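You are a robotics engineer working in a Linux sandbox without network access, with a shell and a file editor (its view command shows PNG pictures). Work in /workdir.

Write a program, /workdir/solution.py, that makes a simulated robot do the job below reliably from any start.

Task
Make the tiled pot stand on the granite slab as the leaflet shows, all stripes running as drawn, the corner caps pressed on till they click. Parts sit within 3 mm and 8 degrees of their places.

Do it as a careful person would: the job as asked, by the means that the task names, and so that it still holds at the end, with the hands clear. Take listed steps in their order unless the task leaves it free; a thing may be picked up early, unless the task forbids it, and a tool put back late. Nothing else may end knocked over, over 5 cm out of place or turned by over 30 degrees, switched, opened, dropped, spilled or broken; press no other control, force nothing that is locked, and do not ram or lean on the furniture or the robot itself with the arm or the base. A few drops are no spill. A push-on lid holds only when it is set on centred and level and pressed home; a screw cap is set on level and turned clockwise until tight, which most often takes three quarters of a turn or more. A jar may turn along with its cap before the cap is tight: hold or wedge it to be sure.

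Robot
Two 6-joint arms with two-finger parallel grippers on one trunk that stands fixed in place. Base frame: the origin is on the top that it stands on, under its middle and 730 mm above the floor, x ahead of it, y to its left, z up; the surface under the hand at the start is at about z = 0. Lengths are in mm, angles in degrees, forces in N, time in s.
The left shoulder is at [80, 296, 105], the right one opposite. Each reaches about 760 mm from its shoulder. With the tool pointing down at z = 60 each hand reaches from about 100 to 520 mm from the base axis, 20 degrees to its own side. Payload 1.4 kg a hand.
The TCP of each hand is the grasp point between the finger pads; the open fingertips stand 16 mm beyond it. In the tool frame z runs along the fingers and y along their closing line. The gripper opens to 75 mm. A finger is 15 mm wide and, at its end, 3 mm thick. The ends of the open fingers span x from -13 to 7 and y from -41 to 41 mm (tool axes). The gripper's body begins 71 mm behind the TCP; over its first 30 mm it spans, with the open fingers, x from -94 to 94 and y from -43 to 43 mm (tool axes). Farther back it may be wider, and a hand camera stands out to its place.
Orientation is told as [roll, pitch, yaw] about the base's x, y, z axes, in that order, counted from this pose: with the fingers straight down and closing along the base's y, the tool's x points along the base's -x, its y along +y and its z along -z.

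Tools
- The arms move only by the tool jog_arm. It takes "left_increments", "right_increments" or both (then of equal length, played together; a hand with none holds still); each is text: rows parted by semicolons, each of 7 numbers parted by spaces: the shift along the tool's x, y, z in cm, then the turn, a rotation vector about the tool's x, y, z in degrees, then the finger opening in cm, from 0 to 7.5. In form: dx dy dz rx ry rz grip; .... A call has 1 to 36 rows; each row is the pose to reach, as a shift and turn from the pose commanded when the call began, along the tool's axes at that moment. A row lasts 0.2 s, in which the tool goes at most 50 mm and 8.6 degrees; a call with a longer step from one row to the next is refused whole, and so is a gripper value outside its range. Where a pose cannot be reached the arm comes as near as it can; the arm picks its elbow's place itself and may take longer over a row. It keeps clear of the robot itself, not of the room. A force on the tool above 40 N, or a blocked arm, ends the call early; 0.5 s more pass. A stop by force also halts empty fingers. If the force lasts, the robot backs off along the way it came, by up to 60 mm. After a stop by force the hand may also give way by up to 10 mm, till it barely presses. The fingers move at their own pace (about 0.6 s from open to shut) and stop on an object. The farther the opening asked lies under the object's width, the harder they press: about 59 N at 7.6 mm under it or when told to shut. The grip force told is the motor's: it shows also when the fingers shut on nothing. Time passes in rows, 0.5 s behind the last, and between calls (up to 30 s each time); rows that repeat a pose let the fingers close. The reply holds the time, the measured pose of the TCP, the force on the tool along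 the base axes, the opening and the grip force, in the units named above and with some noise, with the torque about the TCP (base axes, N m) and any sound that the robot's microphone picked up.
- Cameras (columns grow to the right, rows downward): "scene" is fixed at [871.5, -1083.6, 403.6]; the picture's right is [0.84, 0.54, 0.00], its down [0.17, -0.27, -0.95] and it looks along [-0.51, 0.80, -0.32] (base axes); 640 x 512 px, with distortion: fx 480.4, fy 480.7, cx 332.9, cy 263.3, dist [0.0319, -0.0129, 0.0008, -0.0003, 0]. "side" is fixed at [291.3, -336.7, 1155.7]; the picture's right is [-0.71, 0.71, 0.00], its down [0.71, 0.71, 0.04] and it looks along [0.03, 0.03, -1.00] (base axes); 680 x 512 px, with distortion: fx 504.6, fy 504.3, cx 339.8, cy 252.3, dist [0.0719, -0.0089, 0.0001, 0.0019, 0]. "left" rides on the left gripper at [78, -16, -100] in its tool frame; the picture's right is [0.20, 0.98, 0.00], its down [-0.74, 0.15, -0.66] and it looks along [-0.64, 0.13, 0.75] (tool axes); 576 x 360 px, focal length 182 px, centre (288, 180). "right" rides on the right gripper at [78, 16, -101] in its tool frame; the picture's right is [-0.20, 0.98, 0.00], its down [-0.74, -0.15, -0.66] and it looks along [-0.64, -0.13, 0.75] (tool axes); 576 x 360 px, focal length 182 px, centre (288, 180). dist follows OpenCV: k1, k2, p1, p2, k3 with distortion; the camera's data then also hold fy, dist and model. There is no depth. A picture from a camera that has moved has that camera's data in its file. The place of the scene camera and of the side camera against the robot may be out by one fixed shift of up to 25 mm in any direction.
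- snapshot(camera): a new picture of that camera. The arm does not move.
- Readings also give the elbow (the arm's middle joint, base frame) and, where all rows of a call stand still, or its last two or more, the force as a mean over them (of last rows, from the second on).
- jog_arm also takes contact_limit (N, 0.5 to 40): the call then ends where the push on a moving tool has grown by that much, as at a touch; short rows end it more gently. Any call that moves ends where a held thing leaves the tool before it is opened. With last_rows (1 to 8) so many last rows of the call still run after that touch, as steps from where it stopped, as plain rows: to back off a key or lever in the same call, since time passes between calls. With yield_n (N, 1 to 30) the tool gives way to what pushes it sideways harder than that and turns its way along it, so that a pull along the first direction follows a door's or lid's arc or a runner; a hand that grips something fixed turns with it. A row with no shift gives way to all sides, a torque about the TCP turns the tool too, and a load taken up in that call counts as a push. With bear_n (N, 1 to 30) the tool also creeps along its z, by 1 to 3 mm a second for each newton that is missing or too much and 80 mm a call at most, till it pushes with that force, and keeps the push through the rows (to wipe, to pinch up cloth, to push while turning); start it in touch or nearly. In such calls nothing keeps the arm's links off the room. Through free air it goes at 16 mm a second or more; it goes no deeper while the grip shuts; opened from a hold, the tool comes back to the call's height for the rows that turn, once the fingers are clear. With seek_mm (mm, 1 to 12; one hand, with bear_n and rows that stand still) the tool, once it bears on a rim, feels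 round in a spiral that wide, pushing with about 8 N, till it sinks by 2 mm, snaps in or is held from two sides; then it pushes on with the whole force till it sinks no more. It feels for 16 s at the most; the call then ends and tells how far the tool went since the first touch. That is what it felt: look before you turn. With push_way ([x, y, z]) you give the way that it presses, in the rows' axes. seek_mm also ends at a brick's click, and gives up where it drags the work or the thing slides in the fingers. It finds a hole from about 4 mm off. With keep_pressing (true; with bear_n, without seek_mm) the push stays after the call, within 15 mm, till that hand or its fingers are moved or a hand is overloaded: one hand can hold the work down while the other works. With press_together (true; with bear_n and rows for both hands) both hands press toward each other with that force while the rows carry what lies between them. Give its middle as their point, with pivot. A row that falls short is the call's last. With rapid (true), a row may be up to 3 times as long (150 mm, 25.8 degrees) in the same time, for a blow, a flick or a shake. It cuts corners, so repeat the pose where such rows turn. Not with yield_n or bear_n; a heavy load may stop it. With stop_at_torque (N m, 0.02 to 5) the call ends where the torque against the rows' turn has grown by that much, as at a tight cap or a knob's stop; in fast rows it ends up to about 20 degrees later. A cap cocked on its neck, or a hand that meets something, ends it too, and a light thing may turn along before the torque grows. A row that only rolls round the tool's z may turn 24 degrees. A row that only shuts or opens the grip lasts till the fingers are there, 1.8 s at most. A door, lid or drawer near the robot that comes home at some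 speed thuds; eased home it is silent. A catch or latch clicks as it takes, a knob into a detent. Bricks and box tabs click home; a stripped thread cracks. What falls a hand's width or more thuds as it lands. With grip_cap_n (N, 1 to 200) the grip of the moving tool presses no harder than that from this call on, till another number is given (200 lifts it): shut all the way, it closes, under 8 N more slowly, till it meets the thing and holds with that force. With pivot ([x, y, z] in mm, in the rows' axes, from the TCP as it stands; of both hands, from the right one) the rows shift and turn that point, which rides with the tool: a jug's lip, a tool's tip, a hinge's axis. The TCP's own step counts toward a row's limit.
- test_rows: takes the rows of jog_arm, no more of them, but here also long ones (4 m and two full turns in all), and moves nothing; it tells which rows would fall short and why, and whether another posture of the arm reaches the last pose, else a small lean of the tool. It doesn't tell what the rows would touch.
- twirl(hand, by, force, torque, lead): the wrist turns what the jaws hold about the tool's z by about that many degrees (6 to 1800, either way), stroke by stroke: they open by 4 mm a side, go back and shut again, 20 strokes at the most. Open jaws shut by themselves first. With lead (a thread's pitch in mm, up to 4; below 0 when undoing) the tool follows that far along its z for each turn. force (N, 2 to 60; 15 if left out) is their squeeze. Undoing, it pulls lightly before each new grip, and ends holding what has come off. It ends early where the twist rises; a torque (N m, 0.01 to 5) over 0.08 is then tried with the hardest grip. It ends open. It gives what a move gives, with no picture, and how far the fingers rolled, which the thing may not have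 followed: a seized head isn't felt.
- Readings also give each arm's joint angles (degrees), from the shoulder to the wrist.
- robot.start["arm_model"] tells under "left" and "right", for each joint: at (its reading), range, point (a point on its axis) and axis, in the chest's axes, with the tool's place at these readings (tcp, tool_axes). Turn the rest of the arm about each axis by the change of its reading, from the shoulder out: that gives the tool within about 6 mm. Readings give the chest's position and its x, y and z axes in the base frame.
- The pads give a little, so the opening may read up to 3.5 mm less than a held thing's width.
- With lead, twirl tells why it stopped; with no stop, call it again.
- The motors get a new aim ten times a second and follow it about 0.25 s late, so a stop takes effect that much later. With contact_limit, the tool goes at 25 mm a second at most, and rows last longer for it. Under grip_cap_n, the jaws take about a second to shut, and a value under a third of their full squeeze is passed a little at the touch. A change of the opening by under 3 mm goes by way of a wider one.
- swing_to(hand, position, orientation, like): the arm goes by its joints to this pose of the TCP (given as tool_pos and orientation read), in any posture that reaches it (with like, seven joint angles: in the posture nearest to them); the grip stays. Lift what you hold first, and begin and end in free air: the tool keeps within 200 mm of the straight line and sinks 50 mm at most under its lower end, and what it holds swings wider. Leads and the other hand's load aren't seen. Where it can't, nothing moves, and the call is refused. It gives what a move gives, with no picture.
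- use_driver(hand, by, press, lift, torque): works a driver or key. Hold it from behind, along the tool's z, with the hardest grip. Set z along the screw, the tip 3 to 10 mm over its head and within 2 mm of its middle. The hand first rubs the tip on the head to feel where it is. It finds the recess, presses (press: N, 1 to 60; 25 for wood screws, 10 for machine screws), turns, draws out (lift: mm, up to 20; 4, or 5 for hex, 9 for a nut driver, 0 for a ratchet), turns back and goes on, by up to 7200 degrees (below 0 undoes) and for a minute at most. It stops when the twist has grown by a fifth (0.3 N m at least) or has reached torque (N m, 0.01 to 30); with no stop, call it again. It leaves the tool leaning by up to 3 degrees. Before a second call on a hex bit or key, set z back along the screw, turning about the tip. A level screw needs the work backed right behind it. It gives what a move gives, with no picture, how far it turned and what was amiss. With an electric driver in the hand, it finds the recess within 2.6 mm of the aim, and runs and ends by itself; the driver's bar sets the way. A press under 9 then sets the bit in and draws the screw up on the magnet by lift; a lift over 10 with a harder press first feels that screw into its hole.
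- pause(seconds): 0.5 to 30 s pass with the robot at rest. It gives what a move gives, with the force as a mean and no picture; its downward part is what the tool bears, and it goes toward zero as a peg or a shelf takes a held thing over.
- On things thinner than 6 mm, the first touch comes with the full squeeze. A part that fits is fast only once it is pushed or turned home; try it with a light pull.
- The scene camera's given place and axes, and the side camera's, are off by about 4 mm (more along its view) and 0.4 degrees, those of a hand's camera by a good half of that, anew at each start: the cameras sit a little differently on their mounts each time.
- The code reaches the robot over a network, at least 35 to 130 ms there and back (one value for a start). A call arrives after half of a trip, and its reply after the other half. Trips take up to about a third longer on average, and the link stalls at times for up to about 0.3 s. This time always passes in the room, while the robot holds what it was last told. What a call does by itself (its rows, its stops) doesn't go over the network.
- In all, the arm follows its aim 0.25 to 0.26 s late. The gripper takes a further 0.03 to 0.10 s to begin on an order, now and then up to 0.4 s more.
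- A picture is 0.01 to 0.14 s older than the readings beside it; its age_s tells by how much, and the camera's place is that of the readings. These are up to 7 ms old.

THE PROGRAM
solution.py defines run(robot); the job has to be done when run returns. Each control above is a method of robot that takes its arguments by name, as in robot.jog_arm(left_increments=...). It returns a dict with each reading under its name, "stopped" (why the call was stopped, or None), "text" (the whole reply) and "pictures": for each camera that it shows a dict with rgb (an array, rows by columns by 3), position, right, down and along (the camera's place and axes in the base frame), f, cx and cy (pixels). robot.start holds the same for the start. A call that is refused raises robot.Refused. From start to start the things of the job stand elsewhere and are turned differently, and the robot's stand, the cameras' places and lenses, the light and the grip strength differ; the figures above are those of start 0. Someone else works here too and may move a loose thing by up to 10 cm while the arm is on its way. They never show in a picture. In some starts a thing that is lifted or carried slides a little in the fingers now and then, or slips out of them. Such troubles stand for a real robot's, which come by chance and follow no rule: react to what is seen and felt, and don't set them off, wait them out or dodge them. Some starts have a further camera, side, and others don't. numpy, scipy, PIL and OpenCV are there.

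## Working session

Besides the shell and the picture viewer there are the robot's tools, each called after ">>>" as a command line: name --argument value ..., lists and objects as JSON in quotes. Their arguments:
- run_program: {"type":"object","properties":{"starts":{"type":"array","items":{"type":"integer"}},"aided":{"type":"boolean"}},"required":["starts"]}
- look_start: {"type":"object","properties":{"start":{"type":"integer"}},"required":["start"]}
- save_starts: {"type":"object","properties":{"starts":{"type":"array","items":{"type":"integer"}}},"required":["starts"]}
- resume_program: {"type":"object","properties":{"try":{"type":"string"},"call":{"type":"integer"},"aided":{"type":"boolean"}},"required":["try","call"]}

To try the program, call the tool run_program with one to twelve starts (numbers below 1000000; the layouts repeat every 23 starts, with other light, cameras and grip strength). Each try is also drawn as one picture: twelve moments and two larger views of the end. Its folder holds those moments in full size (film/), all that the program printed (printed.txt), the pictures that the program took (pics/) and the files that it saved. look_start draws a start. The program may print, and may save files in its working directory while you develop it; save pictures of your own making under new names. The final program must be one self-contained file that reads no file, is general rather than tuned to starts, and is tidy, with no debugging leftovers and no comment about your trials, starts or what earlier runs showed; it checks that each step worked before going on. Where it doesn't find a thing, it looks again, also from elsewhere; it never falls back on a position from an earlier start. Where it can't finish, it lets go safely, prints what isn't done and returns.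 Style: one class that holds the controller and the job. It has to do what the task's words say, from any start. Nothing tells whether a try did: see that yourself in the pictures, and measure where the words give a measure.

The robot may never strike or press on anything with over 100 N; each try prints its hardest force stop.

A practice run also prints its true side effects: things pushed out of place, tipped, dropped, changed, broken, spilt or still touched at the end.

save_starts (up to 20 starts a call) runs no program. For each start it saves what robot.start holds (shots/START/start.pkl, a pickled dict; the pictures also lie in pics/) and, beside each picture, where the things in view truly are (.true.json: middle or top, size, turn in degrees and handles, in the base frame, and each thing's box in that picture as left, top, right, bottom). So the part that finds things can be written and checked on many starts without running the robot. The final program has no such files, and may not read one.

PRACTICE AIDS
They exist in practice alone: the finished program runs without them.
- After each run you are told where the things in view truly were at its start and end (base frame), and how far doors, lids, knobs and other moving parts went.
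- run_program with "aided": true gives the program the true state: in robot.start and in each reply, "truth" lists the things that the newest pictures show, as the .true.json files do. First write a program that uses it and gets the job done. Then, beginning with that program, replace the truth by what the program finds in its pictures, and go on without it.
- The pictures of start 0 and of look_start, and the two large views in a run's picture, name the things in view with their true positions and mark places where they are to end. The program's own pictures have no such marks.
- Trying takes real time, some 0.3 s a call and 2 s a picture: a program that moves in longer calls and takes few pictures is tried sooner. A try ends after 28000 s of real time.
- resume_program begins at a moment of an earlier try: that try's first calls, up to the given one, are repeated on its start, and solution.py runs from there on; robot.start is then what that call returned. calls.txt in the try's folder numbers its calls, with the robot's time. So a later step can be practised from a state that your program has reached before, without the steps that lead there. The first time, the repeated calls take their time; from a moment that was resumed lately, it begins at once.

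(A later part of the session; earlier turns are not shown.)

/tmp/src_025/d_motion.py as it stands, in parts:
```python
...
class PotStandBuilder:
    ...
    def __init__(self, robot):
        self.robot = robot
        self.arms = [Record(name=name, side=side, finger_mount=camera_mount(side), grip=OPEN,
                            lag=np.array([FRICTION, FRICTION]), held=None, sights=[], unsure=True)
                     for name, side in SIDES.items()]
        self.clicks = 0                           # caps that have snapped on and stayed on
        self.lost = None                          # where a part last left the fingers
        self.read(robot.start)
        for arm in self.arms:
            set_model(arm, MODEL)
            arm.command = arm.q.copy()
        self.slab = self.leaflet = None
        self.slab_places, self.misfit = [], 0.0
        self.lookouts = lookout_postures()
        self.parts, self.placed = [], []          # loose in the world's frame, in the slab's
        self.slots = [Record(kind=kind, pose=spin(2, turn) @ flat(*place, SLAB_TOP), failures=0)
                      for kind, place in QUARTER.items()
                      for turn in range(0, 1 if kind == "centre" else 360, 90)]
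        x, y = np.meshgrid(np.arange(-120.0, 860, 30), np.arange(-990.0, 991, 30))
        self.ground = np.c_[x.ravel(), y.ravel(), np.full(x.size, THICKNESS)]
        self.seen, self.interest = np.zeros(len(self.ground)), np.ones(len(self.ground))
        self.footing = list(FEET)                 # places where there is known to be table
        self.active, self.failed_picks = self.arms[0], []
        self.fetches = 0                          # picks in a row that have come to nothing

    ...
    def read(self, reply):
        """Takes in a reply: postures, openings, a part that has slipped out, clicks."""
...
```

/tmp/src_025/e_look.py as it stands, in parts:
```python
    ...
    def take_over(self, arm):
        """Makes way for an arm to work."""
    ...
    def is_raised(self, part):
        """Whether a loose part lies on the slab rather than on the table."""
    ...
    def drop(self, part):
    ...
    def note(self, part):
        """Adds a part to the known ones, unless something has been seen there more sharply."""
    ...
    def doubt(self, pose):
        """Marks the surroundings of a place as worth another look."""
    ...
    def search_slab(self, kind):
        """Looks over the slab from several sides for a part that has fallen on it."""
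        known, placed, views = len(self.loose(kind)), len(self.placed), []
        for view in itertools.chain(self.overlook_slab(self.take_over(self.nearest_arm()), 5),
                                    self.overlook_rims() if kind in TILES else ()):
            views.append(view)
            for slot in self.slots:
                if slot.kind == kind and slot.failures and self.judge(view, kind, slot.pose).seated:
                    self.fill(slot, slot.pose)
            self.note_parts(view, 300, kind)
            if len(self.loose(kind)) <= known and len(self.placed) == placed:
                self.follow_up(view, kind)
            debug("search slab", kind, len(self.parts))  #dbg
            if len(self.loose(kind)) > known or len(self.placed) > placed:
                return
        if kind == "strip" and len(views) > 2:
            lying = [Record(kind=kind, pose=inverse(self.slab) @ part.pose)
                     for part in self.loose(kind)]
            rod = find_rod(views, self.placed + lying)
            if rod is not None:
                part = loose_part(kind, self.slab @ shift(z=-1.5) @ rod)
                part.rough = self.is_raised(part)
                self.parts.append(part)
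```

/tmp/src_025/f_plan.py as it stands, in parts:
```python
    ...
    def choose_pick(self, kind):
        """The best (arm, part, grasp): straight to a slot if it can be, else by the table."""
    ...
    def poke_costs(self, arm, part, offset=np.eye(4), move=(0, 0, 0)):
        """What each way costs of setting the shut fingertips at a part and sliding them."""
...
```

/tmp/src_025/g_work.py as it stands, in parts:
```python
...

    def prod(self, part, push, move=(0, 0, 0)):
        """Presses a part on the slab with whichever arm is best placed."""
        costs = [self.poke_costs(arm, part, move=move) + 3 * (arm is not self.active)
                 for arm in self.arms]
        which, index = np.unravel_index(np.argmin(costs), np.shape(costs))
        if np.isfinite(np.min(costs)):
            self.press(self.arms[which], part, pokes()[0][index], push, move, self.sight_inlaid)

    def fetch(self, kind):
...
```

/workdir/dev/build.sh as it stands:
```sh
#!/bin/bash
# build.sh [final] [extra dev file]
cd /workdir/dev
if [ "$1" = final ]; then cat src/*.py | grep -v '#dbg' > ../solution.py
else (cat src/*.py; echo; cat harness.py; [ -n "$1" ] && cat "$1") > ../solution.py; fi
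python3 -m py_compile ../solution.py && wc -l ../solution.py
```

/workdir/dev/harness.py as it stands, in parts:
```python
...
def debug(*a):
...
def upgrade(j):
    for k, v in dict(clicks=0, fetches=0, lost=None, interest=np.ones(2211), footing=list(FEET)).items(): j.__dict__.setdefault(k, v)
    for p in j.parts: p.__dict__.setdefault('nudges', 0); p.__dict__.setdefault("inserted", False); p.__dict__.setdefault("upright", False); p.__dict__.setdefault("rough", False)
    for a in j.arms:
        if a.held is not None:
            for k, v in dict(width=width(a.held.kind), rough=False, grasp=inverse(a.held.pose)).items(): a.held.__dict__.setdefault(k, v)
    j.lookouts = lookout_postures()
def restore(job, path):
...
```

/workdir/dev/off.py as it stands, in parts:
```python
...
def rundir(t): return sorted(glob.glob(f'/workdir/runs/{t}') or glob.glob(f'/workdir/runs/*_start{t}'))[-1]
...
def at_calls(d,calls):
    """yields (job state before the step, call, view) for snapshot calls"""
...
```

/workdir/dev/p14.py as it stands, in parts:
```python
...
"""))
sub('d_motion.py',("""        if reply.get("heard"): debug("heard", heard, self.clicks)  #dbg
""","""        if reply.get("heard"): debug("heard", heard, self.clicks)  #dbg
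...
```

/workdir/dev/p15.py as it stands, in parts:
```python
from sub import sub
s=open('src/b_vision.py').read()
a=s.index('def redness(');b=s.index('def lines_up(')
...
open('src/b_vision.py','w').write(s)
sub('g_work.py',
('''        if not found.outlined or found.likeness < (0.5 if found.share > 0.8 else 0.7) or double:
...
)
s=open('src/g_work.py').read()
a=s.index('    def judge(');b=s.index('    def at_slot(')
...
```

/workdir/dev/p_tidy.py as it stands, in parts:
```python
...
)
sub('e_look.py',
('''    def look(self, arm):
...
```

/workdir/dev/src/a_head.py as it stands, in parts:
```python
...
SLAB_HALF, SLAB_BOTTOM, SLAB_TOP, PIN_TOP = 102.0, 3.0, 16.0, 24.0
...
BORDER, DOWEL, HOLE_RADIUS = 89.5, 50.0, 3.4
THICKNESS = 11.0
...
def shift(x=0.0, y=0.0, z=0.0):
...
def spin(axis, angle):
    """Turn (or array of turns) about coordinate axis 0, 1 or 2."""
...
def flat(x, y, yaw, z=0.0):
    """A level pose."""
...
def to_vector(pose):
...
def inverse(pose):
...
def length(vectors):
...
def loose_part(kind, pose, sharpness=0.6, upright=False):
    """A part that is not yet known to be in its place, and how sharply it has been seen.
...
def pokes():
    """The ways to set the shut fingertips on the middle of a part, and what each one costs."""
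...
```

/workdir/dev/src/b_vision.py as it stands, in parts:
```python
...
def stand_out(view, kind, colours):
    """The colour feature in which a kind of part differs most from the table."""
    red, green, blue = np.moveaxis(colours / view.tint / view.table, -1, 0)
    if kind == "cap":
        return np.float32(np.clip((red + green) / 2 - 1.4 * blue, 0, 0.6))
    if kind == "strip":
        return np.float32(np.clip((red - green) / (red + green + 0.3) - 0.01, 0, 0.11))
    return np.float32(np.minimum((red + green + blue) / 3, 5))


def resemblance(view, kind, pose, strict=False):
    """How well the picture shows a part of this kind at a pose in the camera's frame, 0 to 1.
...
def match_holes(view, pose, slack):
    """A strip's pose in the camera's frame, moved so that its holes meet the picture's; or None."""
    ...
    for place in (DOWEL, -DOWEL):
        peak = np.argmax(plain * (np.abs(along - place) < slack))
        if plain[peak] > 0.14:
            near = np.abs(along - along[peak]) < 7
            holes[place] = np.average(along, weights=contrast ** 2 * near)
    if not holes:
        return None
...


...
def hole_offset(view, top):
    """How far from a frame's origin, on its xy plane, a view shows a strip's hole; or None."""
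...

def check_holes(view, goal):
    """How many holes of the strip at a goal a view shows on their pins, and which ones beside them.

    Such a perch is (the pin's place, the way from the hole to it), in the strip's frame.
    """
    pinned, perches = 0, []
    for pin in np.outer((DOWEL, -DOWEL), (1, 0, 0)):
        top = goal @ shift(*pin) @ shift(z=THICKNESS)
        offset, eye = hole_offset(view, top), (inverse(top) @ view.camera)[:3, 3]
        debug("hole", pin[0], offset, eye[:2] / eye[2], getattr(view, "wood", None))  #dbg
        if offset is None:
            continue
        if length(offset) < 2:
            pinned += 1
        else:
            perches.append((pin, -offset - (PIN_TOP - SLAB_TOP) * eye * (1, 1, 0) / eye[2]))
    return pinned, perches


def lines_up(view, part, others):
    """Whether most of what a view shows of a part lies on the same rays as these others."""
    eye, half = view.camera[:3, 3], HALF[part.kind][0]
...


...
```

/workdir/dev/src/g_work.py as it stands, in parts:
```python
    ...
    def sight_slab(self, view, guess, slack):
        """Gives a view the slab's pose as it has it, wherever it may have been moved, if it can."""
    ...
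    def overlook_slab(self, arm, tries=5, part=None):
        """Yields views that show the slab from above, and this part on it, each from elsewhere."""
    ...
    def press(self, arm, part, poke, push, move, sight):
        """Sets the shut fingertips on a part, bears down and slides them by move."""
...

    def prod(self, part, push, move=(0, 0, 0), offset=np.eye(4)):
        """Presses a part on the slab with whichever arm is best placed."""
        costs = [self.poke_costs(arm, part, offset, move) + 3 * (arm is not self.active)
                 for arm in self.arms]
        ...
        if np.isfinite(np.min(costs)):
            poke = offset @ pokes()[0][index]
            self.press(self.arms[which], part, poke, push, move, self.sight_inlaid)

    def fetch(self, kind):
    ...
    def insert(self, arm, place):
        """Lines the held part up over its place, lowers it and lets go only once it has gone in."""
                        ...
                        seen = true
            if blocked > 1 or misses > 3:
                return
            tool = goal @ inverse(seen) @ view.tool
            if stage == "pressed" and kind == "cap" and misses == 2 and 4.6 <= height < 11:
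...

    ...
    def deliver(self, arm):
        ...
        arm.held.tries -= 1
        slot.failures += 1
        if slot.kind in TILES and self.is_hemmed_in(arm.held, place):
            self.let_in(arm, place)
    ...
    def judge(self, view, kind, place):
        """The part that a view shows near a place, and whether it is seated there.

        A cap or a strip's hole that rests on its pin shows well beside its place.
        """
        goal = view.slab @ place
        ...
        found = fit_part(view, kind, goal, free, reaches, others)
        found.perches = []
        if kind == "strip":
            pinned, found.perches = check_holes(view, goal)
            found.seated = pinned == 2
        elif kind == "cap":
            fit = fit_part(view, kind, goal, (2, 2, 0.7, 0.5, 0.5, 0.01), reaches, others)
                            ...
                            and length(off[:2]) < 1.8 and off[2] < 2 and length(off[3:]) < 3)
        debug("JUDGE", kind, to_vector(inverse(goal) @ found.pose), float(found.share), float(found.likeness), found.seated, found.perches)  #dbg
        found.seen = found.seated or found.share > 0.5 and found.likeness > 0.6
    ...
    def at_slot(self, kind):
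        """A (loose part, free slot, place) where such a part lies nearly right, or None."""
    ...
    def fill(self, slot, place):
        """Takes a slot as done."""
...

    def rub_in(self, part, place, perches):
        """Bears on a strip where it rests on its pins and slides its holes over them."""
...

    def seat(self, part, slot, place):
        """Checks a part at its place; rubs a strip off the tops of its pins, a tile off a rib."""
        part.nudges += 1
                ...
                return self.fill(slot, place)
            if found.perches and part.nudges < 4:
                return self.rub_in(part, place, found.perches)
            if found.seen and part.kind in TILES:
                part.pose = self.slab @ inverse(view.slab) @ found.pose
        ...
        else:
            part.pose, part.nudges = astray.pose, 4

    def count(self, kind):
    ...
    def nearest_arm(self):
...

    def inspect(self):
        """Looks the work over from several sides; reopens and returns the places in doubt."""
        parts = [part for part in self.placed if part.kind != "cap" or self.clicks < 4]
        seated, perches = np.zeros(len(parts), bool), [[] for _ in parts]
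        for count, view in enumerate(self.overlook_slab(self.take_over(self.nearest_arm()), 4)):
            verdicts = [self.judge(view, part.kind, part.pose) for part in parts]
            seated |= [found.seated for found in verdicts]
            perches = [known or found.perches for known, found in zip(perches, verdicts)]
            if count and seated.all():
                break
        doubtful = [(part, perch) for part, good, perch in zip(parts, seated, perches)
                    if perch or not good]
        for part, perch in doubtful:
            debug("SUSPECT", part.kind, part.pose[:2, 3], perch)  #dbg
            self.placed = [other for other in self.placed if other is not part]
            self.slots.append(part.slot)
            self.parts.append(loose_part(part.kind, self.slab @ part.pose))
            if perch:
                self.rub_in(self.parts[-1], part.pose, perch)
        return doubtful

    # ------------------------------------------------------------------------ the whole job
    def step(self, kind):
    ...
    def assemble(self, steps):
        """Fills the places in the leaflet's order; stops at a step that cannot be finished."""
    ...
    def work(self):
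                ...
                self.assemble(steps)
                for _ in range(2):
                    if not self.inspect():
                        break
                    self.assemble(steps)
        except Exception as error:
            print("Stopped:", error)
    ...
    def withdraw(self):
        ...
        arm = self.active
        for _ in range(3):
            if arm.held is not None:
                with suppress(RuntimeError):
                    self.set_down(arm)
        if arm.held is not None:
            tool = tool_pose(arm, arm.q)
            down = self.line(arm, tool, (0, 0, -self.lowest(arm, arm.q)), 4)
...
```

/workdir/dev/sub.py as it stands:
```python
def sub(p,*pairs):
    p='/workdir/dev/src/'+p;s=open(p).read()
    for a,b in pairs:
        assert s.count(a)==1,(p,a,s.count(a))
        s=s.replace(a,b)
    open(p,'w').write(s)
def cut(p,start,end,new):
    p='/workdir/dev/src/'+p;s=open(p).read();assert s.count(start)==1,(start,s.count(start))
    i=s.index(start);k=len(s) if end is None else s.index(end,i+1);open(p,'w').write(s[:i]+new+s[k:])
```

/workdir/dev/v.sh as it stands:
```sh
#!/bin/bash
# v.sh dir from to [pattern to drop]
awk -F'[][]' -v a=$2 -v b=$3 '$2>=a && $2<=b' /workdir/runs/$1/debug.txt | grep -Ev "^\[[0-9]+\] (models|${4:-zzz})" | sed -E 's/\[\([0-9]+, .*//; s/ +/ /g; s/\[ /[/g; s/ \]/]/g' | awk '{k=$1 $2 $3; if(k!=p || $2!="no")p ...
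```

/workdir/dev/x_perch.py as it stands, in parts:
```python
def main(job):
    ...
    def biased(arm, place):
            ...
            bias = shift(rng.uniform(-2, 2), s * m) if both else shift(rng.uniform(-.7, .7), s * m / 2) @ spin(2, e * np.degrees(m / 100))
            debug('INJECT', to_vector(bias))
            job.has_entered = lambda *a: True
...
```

```bash
cd /workdir/dev; cat > t117.py <<'E'
import glob,re,numpy as np
np.set_printoptions(precision=2,suppress=True,linewidth=200)
H=[];P=[]
for d in sorted(glob.glob('/workdir/runs/02[0-5]_start*')):
    try: L=open(d+'/debug.txt').read().split('\n')
    except: continue
    last=None;rel=None
    for l in L:
        if 'MISS' in l: last=l
        if 'opened' in l:
            rel=None
            if last and 'MISS strip' in last:
                v=[float(x) for x in re.findall(r'-?\d+\.\d*',last)];rel=v;H.append(v)
            last=None
        if 'choose' in l: rel=None
        if 'pressed' in l and rel:
            v=[float(x) for x in re.findall(r'-?\d+\.\d*',l)];P.append((rel[2],v[2],v[8]))
H=np.array([h[:9] for h in H]);print(len(H),np.histogram(H[:,2],np.arange(-2,8,.5)))
P=np.array(P);print(len(P));print(P[np.argsort(P[:,2])].T)
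E
python3 t117.py
```

```text
263 (array([ 0,  0,  0,  5, 13, 22, 38, 27, 33, 32, 24, 26, 20, 12, 10,  1,  0,  0,  0]), array([-2. , -1.5, -1. , -0.5,  0. ,  0.5,  1. ,  1.5,  2. ,  2.5,  3. ,  3.5,  4. ,  4.5,  5. ,  5.5,  6. ,  6.5,  7. ,  7.5]))
42
[[  3.97   4.14   2.01   5.38   4.86   1.67   3.97   3.12   1.2    2.02   3.97   0.52   3.97   1.07   4.1    3.58   3.07   3.97   3.97   2.56   3.97   3.97   2.33   4.9    3.97   3.47   1.67   2.33
    3.3    1.55   4.94   1.29   1.43   3.07   2.02   4.38   4.45   3.12   1.2    1.67   3.3    3.12]
 [  3.     2.    -1.2    0.6    6.3   -1.9    3.8    0.    -0.5   -1.1   12.1    0.4   17.5    8.1    9.4    9.9   -0.5   26.2   15.1    1.5    9.2   12.2    0.9   15.5    0.4    0.3    0.1    2.7
    1.6    1.3    0.1    1.6    0.3   -0.4    0.2   -0.3    1.     0.4    0.     0.8    0.3   -0.9 ]
 [-11.92  -3.    -2.9   -2.79  -2.35  -2.34  -2.15  -2.    -1.85  -1.85  -1.77  -1.52  -1.33  -1.28  -1.21  -1.18  -0.74  -0.54   0.08   0.11   0.28   0.38   1.83   2.99   3.48   3.49   4.03   4.1
    4.34   4.5    4.61   4.94   5.45   5.53   5.91   6.74   7.05   7.09   7.19   7.92   8.33  45.03]]
```

```bash
cd /workdir/dev; ./v.sh 026_start249 138 146 'held|slab'; ./v.sh 026_start249 164 174 'held|slab'; cat > p16.py <<'E'
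from sub import sub
s=open('src/b_vision.py').read()
a=s.index('def check_holes(');b=s.index('def lines_up(')
s=s[:a]+'''def check_holes(view, goal):
    """How many holes of the strip at a goal a view shows on their pins, and its pose if perched.

    A hole that rests on top of its pin shows well beside its place.
    """
    pinned, misses = 0, np.zeros((2, 3))
    for miss, pin in zip(misses, (DOWEL, -DOWEL)):
        top = goal @ shift(pin, 0, THICKNESS)
        offset, eye = hole_offset(view, top), (inverse(top) @ view.camera)[:3, 3]
        debug("hole", pin, offset, eye[:2] / eye[2], getattr(view, "wood", None))  #dbg
        if offset is not None and length(offset) < 2:
            pinned += 1
        elif offset is not None:
            miss[:] = offset + (PIN_TOP - SLAB_TOP) * eye / eye[2]
    if not misses.any() or length(misses[:, :2]).max() > 7:
        return pinned, None
    yaw = np.degrees((misses[0, 1] - misses[1, 1]) / (2 * DOWEL))
    return pinned, goal @ flat(*misses[:, :2].mean(axis=0), yaw, (PIN_TOP - SLAB_TOP) / 2)


'''+s[b:]
open('src/b_vision.py','w').write(s)
sub('b_vision.py',('''        peak = np.argmax(plain * (np.abs(along - place) < slack))
        if plain[peak] > 0.14:
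            near = np.abs(along - along[peak]) < 7
''','''        stretch = plain * (np.abs(along - place) < slack)
        if stretch.max() > 0.14:
            near = np.abs(along - along[stretch.argmax()]) < 7
'''))
s=open('src/g_work.py').read()
a=s.index('    def rub_in(');b=s.index('    def seat(')
s=s[:a]+'''    def unperch(self, strip, slot, place):
        """Presses a strip that rests on its pins; the second time, it is to be taken up again."""
        debug("UNPERCH", slot.pressed, to_vector(inverse(self.slab @ place) @ strip.pose))  #dbg
        self.parts.append(strip)
        if slot.pressed:
            strip.nudges = 4
        else:
            slot.pressed = True
            self.prod(strip, 14)

'''+s[b:]
a=s.index('    def inspect(');b=s.index('    # ------------------------------------------------------------------------ the whole job')
s=s[:a]+'''    def inspect(self):
        """Looks the work over from several sides and reopens the places that are in doubt."""
        parts = [part for part in self.placed if part.kind != "cap" or self.clicks < 4]
        seated, perched = np.zeros(len(parts), bool), {}
        for count, view in enumerate(self.overlook_slab(self.take_over(self.nearest_arm()), 4)):
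            verdicts = [self.judge(view, part.kind, part.pose) for part in parts]
            seated |= [found.seated for found in verdicts]
            perched.update((index, found) for index, found in enumerate(verdicts) if found.rough)
            if count and seated.all():
                break
        for index, part in enumerate(parts):
            if seated[index] and index not in perched:
                continue
            debug("SUSPECT", part.kind, part.pose[:2, 3])  #dbg
            self.placed = [other for other in self.placed if other is not part]
            self.slots.append(part.slot)
            if index in perched:
                self.unperch(perched[index], part.slot, part.pose)
            else:
                self.parts.append(loose_part(part.kind, self.slab @ part.pose))

'''+s[b:]
open('src/g_work.py','w').write(s)
sub('g_work.py',
('''        A cap or a strip's hole that rests on its pin shows well beside its place.
''','''        A strip that rests on its pins is told as a rough part.
'''),
('''        found.perches = []
        if kind == "strip":
            pinned, found.perches = check_holes(view, goal)
            found.seated = pinned == 2
''','''        if kind == "strip":
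            pinned, perch = check_holes(view, goal)
            found.seated = pinned == 2
            if perch is not None:
                found.pose, found.rough = self.slab @ inverse(view.slab) @ perch, True
'''),
('found.seated, found.perches)  #dbg','found.seated, "PERCH" * found.rough)  #dbg'),
('''"""Checks a part at its place; rubs a strip off the tops of its pins, a tile off a rib."""''','''"""Checks a part at its place; presses a perched strip home, rubs a tile off a rib."""'''),
('''            if found.perches and part.nudges < 4:
                return self.rub_in(part, place, found.perches)
''','''            if found.rough:
                self.drop(part)
                return self.unperch(found, slot, place)
'''),
('''            part.pose, part.nudges = astray.pose, 4
''','''            part.pose, part.nudges = part.pose if part.rough else astray.pose, 4
'''),
('''                for _ in range(2):
                    if not self.inspect():
                        break
                    self.assemble(steps)
''','''                for _ in range(3):
                    self.inspect()
                    if not any(slot.kind in steps for slot in self.slots):
                        break
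                    self.assemble(steps)
'''),
('''        slot.failures += 1
''','''        slot.failures, slot.pressed = slot.failures + 1, False
'''))
sub('d_motion.py',('''        self.slots = [Record(kind=kind, pose=spin(2, turn) @ flat(*place, SLAB_TOP), failures=0)
''','''        self.slots = [Record(kind=kind, pose=spin(2, turn) @ flat(*place, SLAB_TOP), failures=0,
                             pressed=False)
'''))
sub('e_look.py',('''            for slot in self.slots:
                if slot.kind == kind and slot.failures and self.judge(view, kind, slot.pose).seated:
                    self.fill(slot, slot.pose)
''','''            for slot in [slot for slot in self.slots if slot.kind == kind and slot.failures]:
                found = self.judge(view, kind, slot.pose)
                if found.seated:
                    self.fill(slot, slot.pose)
                elif found.rough:
                    self.note(found)
'''))
E
PYTHONPATH=. python3 p16.py; sed -i 's/^    j.lookouts = lookout_postures()/    j.lookouts = lookout_postures()\n    for s in j.slots + [p.slot for p in j.placed]: s.__dict__.setdefault("pressed", False)/' harness.py; ./v.sh 026_start230 305 423 'descend|held|slab|hole' | head -90
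```

```text
[138] INJECT [-0.41 1.03 0. 0. 0. 1.19]
[140] MISS strip 6 [0.52 3.43 31.49 0.49 -0.17 0.25] [1.1 -0.5 0.4]
[141] descend [0.2 -0.24 0.27 0.24 0.18 0.02] [0.2 0.77 0.25 0.55 0.55 0.39] [-0.4 -0.7 -0.3]
[142] MISS strip 2 [-0.81 -0.65 12.88 -0.44 -0.03 0.2] [-0.4 -0.7 -0.3]
[143] stopped left stopped in row 17 (left hand): the force on the tool passed its limit at 40 N (the readings are from after the stop); the commanded pose is now the mea
[144] MISS strip 2 [-0.05 -0.92 3.21 0.08 0.55 -0.37] [0.1 0.3 3.3]
[145] opened 26.00 [-0.04 -0.17 0.41]
[164] MISS strip 6 [-12.13 -0.4 23.93 0.73 0.56 -0.97] [1.4 -0.3 1.1]
[165] descend [0.61 0.45 -0.5 -0.88 1.01 0.5] [0.23 0.64 0.04 0.54 0.55 0.41] [-1.4 0.5 14.2]
[166] MISS strip 2 [5.05 -0.78 9.86 0.69 0.67 -0.31] [-1.4 0.5 14.2]
[167] descend [0.36 0.98 -1.57 -1.28 0.44 -0.02] [0.23 0.64 0.04 0.54 0.55 0.41] [-4.4 1.3 9.6]
[168] MISS strip 2 [2.6 -0.46 9.51 0.15 0.72 0.46] [-4.4 1.3 9.6]
[169] descend [0.19 1.29 -0.18 0.26 0.18 -0.25] [0.23 0.64 0.04 0.54 0.55 0.41] [-4.8 -0.4 24.4]
[170] MISS strip 2 [-0.67 -1.03 4.03 -0.07 0.17 0.15] [-4.8 -0.4 24.4]
[171] stopped left stopped in row 3 (left hand): the force on the tool passed its limit at 40 N (the readings are from after the stop); the commanded pose is now the meas
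[171] opened 25.80 [-0.9 0.23 -5.31]
[173] hole 50.00 [-4.5 1. 0.] [0.47 0.16] (0.10999999940395355, 1.1598801612854004)
[173] hole -50.00 [-2. 0.5 0.] [1.36 0.16] (0.09235163033008575, 1.0826865434646606)
[173] JUDGE strip [0.85 0.49 5.79 -3.9 -3.88 0.96] 0.88 0.79 False [(array([50., 0., 0.]), array([0.77, -2.28, -0.])), (array([-50., -0., -0.]), array([-8.87, -1.78, -0.]
[173] RUB [0. 0. 0.] [-4.05 -2.03 0.]
[305] search strip right 9.07 10
[305] shove strip right [779.92 -353.6] [-141.87 -42.15 0.] 53.00 [3.65 -20.68 4.74]
[308] part strip [-1.15 -3. -0.65 -0.34 -0.19 -0.06] z -2.79 0.99 1.00
[312] pressed [2.1 0.1 -0.9] [24.1 75.75 -116.04] [-134.66 -39.56 9.34] [-141.87 -42.15 0.]
[315] part strip [9.54 -3.03 -0.1 0.03 -0.26 -3.03] z -0.10 0.45 1.00
[315] shove strip right [653.64 -383.59] [-107.3 12.31 0.] 35.00 [-3.65 -20.68 4.11]
[318] part strip [-0.55 -6.58 -8.97 -0.34 0.42 3.09] z -9.08 0.82 1.00
[321] pressed [2.3 -0.6 1.3] [21.04 -73.26 -62.03] [-97.36 10.01 8.79] [-107.3 12.31 0.]
[324] part strip [2.41 -2.15 -1.17 -0.61 0.5 0.67] z -1.17 0.82 1.00
[324] choose strip right [565.73 -370.01] tilt 12.00 4.74
[328] part strip [0.06 -1.58 -0.09 0.28 -0.78 0.15] z -1.24 0.98 1.00
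[331] part strip [0.94 0.37 -0.16 -0.15 0.01 0.01] z -1.40 0.99 1.00
[331] pick miss [-1. -0.63 -2.26] [0.2 -1.1 0.7]
[334] part strip [-0.11 0.04 -0.23 0.05 -0.09 0.06] z -1.63 1.00 1.00
[334] pick miss [0.24 0.78 2.57] [0.7 -0.9 0.1]
[337] part strip [0.39 0.07 0.02 0. 0.02 0.01] z -1.61 0.94 1.00
[337] pick miss [-2.23 -0.14 -3.46] [-0.5 0.2 0.6]
[340] part strip [-0.53 -0.08 0.13 -0.03 0.15 -0.04] z -1.48 1.00 1.00
[340] pick miss [0.1 0.38 -0.58] [0.3 -0.6 0.3]
[341] closed 17.40
[343] INJECT [-0.49 1.05 0. 0. 0. 1.2]
[345] MISS strip 6 [2.61 -2.84 30.85 -0.28 -1.33 -0.39] [-0.6 0.3 0.6]
[355] MISS strip 6 [-2.74 -4.11 31.61 0.25 -1.07 0.68] [-1.9 0.7 -1.1]
[357] MISS strip 2 [2.13 -0.21 18.94 -0.13 -0.2 -0.28] [-0.2 -0.3 5.5]
[359] MISS strip 2 [0.1 -0.28 16.87 0.68 -0.64 -0.42] [-0.5 -1.6 11.2]
[361] MISS strip 2 [0.97 -0.29 17.9 0.13 0.28 -0.21] [1. -1.1 4.5]
[363] MISS strip 2 [0.71 -0.52 17.41 0.49 0.29 0.17] [-1.2 -2.3 14.1]
[363] spot [360. -150.]
[368] opened 25.80 [-0.89 -0.18 1.12]
[369] choose strip right [360.39 -149.37] tilt 0.00 4.40
[371] part strip [0.48 -0.63 0.67 -0.25 -0.12 -0.3] z 0.67 1.00 1.00
[373] part strip [-0.35 -0.17 -0.76 -0.14 0.03 0.17] z -0.09 0.91 1.00
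[373] pick miss [-0.06 1.68 1.72] [-0.5 0.6 -0.6]
[375] part strip [-0.1 -0.14 0.15 0.06 0.03 0.05] z 0.06 0.96 1.00
[375] pick miss [0.25 -0.03 -1.41] [-0.2 -0.5 1.1]
[376] closed 17.20
[379] MISS strip 6 [-1.57 3.49 29.82 -0.29 1. 0.03] [1.7 -0.1 0.8]
[381] MISS strip 2 [-2.72 -2.65 17.83 0.08 0.03 0.03] [0.9 -0.5 5.8]
[383] MISS strip 2 [-2.56 -2.55 17.59 -0.77 -0.25 0.27] [1.5 -0.2 16.8]
[385] MISS strip 2 [-1.72 0.4 17.57 0.23 -0.37 -0.63] [0.4 -0.1 7.9]
[387] MISS strip 2 [-1.67 0.07 17.48 -0.17 -0.64 0.29] [1.6 0.1 17.1]
[394] spot [360. -150.]
[398] opened 26.10 [-0.1 0.2 0.39]
[399] choose strip right [358.76 -149.18] tilt 0.00 5.89
[401] part strip [-0.27 -0.67 0.35 -0.18 -0.04 -0.25] z 0.35 1.00 1.00
[403] part strip [0.43 0.4 -0.13 0.08 0.06 0.12] z 0.22 0.99 1.00
[403] pick miss [-1.57 -0.37 -0.59] [0.4 -0.3 1.4]
[404] closed 16.90
[407] MISS strip 6 [-2.28 5.28 28.79 0.14 0.6 -0.09] [0. 1. 0.2]
[409] MISS strip 2 [-1.59 -1.55 17.16 0.13 0.14 -0.27] [0.5 -0.8 5.7]
[411] MISS strip 2 [-1.63 -0.92 17.05 -0.27 -0.37 0.08] [0.8 -0.1 16.9]
[413] MISS strip 2 [-0.66 -0.76 17.1 0.02 -0.3 0.14] [0.8 -0.6 7.7]
[415] MISS strip 2 [-0.83 -0.63 16.98 -0.49 -0.54 0.32] [2. -0.1 16.9]
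[415] Traceback (most recent call last):
[415] spot [360. -150.]
[420] opened 26.00 [0. -0.08 0.61]
[423] cpu 50.75 rss 592
```

```bash
cd /workdir/dev; ./v.sh 026_start249 148 171 'descend'; python3 shw.py 026_start249:142,144,164,166,168,170
```

```text
[151] part strip [-9.95 -2.04 4.27 -0.38 0.34 -0.49] z 3.27 0.99 1.00
[154] part strip [4.18 0.84 -0.48 0.44 -0.05 0.06] z 2.75 0.89 1.00
[154] pick miss [-0.41 -2.95 -3.95] [1.2 -2.1 0.5]
[157] part strip [1.36 1.09 -0.67 -0.19 -0.02 0.05] z 2.07 0.93 1.00
[157] pick miss [-0.01 1.6 -0.32] [2.1 -1.9 -0.1]
[158] closed 16.80
[160] INJECT [-1.96 2.19 0. 0. 0. 0.]
[164] held [-1.12 -0.11 0.74 0.04 0.72 0.35] 0.87 [-0.45 -0.45 -0.66 -0.04 1.39 0.18] 0.90 0.99
[164] slab [-1.29 -1.62 -3.49 0.35 -0.12 0.5] 166 0.58 
[164] slab sought (array([-1.69, 8.19, -3.85, 0.99, 0.2 , 0.08]), np.int64(263), np.float64(0.9669117647058824), 
[164] MISS strip 6 [-12.13 -0.4 23.93 0.73 0.56 -0.97] [1.4 -0.3 1.1]
[166] held [-1.15 -0.29 -0.43 0.05 0.05 0.88] 0.88 [-0.2 -0.81 -2.7 0.07 1.25 0.52] 0.91 0.69
[166] slab [-0.32 -0.33 2.16 -0.49 -0.92 -0.21] 150 0.54 
[166] slab sought (array([-0.49, -6.03, 2.78, -1.03, -0.23, -0.31]), np.int64(284), np.float64(0.9562289562289562), 
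[166] MISS strip 2 [5.05 -0.78 9.86 0.69 0.67 -0.31] [-1.4 0.5 14.2]
[168] held [-1.21 -0.29 -0.27 0.04 0.17 0.68] 0.88 [-0.17 -0.86 -2.7 0.05 1.33 0.37] 0.91 0.78
[168] slab [-0.36 -0.17 -0.45 0.02 0.06 -0.07] 280 0.97 
[168] MISS strip 2 [2.6 -0.46 9.51 0.15 0.72 0.46] [-4.4 1.3 9.6]
[170] held [-2.4 0.03 0.66 0.08 0.85 0.86] 0.82 [-0.72 -0.77 -2.55 0.02 3.55 0.15] 0.91 0.99
[170] slab [-0.09 0.34 -0.63 0. 0.06 -0.] 276 0.97 
[170] MISS strip 2 [-0.67 -1.03 4.03 -0.07 0.17 0.15] [-4.8 -0.4 24.4]
[171] stopped left stopped in row 3 (left hand): the force on the tool passed its limit at 40 N (the readings are from after the stop); the commanded pose is now the meas
[171] opened 25.80 [-0.9 0.23 -5.31]
```

View /workdir/dev/a.png

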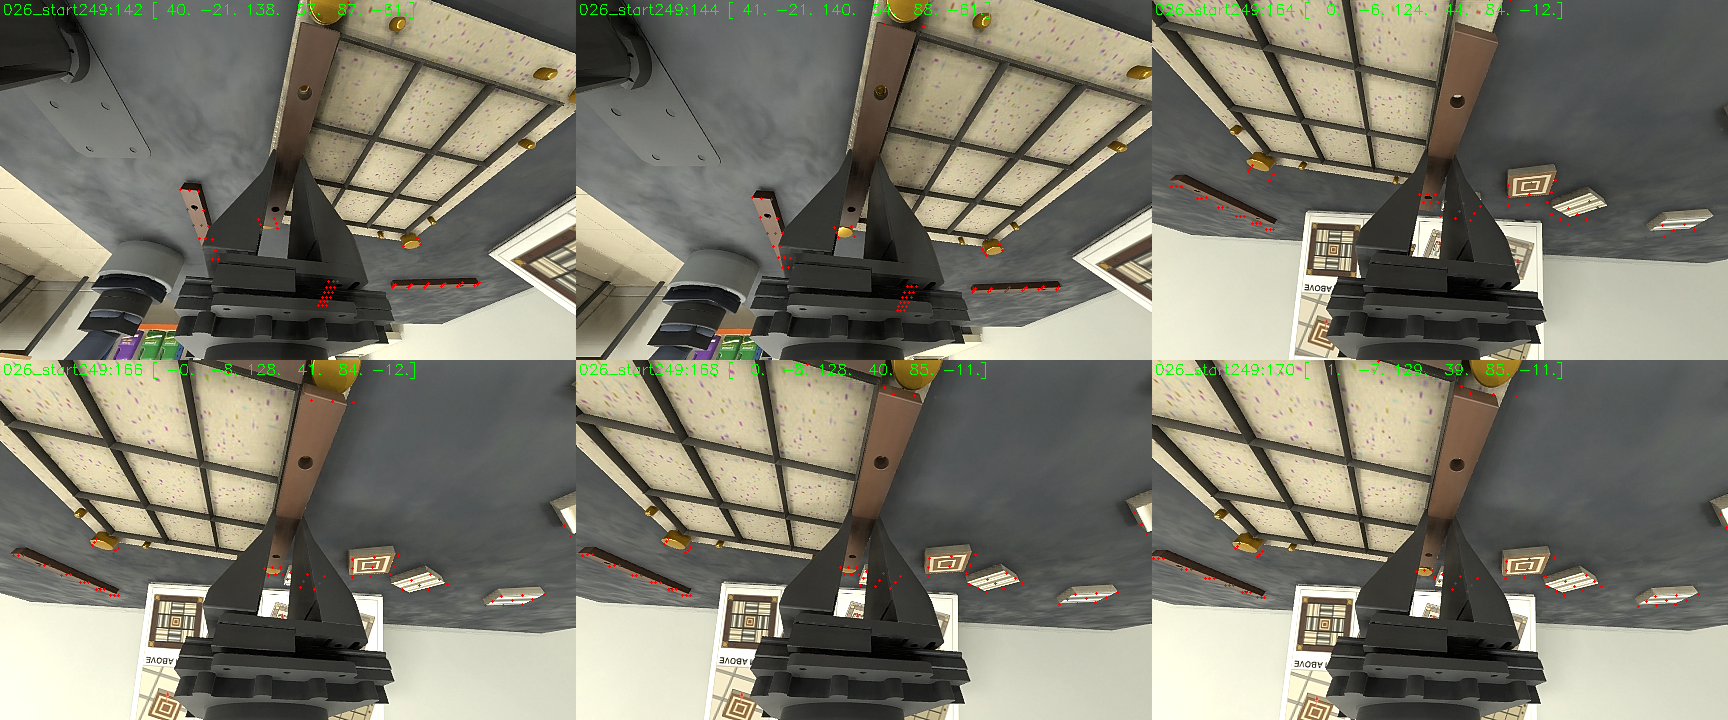

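```bash
cd /workdir/dev; PYTHONPATH=. python3 - <<'E'
from sub import sub
sub('g_work.py',('''            if blocked > 1 or misses > 3:
                return
''','''            if blocked > 1:                            # a stray part may lie there
                self.lost = goal
            if blocked > 1 or misses > 3:
                return
'''),
('''    def prod(self, part, push, move=(0, 0, 0), offset=np.eye(4)):''','''    def prod(self, part, push, move=(0, 0, 0)):'''),
('self.poke_costs(arm, part, offset, move) + 3','self.poke_costs(arm, part, move=move) + 3'),
('''            poke = offset @ pokes()[0][index]
            self.press(self.arms[which], part, poke, push, move, self.sight_inlaid)
''','''            self.press(self.arms[which], part, pokes()[0][index], push, move, self.sight_inlaid)
'''))
s=open('x_perch.py').read()
s=s.replace("            debug('INJECT'","            if rng.random() < 0.35: return insert(arm, place)\n            debug('INJECT'")
open('x_perch.py','w').write(s)
E
cat > t118.py <<'E'
from off import *
for j,i,v in at_calls(rundir('025_start243'),[153,158,434,436,438]):
    j.sight_slab(v,j.slab,6)
    pl=j.at_slot('strip')[2] if i<200 else [p for p in j.placed if p.kind=='strip'][0].pose
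    f=j.judge(v,'strip',pl);print('=>',f.rough,to_vector(inverse(j.slab@pl)@f.pose),j.is_raised(f))
    if i<200:
        j.parts=[p for p in j.parts if not j.is_raised(p)]+[f];f.nudges=4;j.choose_pick('strip')
E
python3 t118.py | grep -E "=>|choose"; ./build.sh x_perch.py
```

```text
=> True [-2.39  1.64  4.    0.   -0.   -0.57] True
[153] choose strip right [ 251.67 -154.05] tilt 0.00 -96.99
=> True [ 0.32  1.32  4.   -0.    0.   -1.51] True
[158] choose strip right [ 251.3  -150.03] tilt 0.00 -96.99
=> True [-1.63  1.17  4.   -0.   -0.   -0.57] True
=> True [ 0.51  0.76  4.    0.    0.   -0.87] True
=> True [ 0.51  1.08  4.   -0.   -0.   -1.23] True
2531 ../solution.py
```

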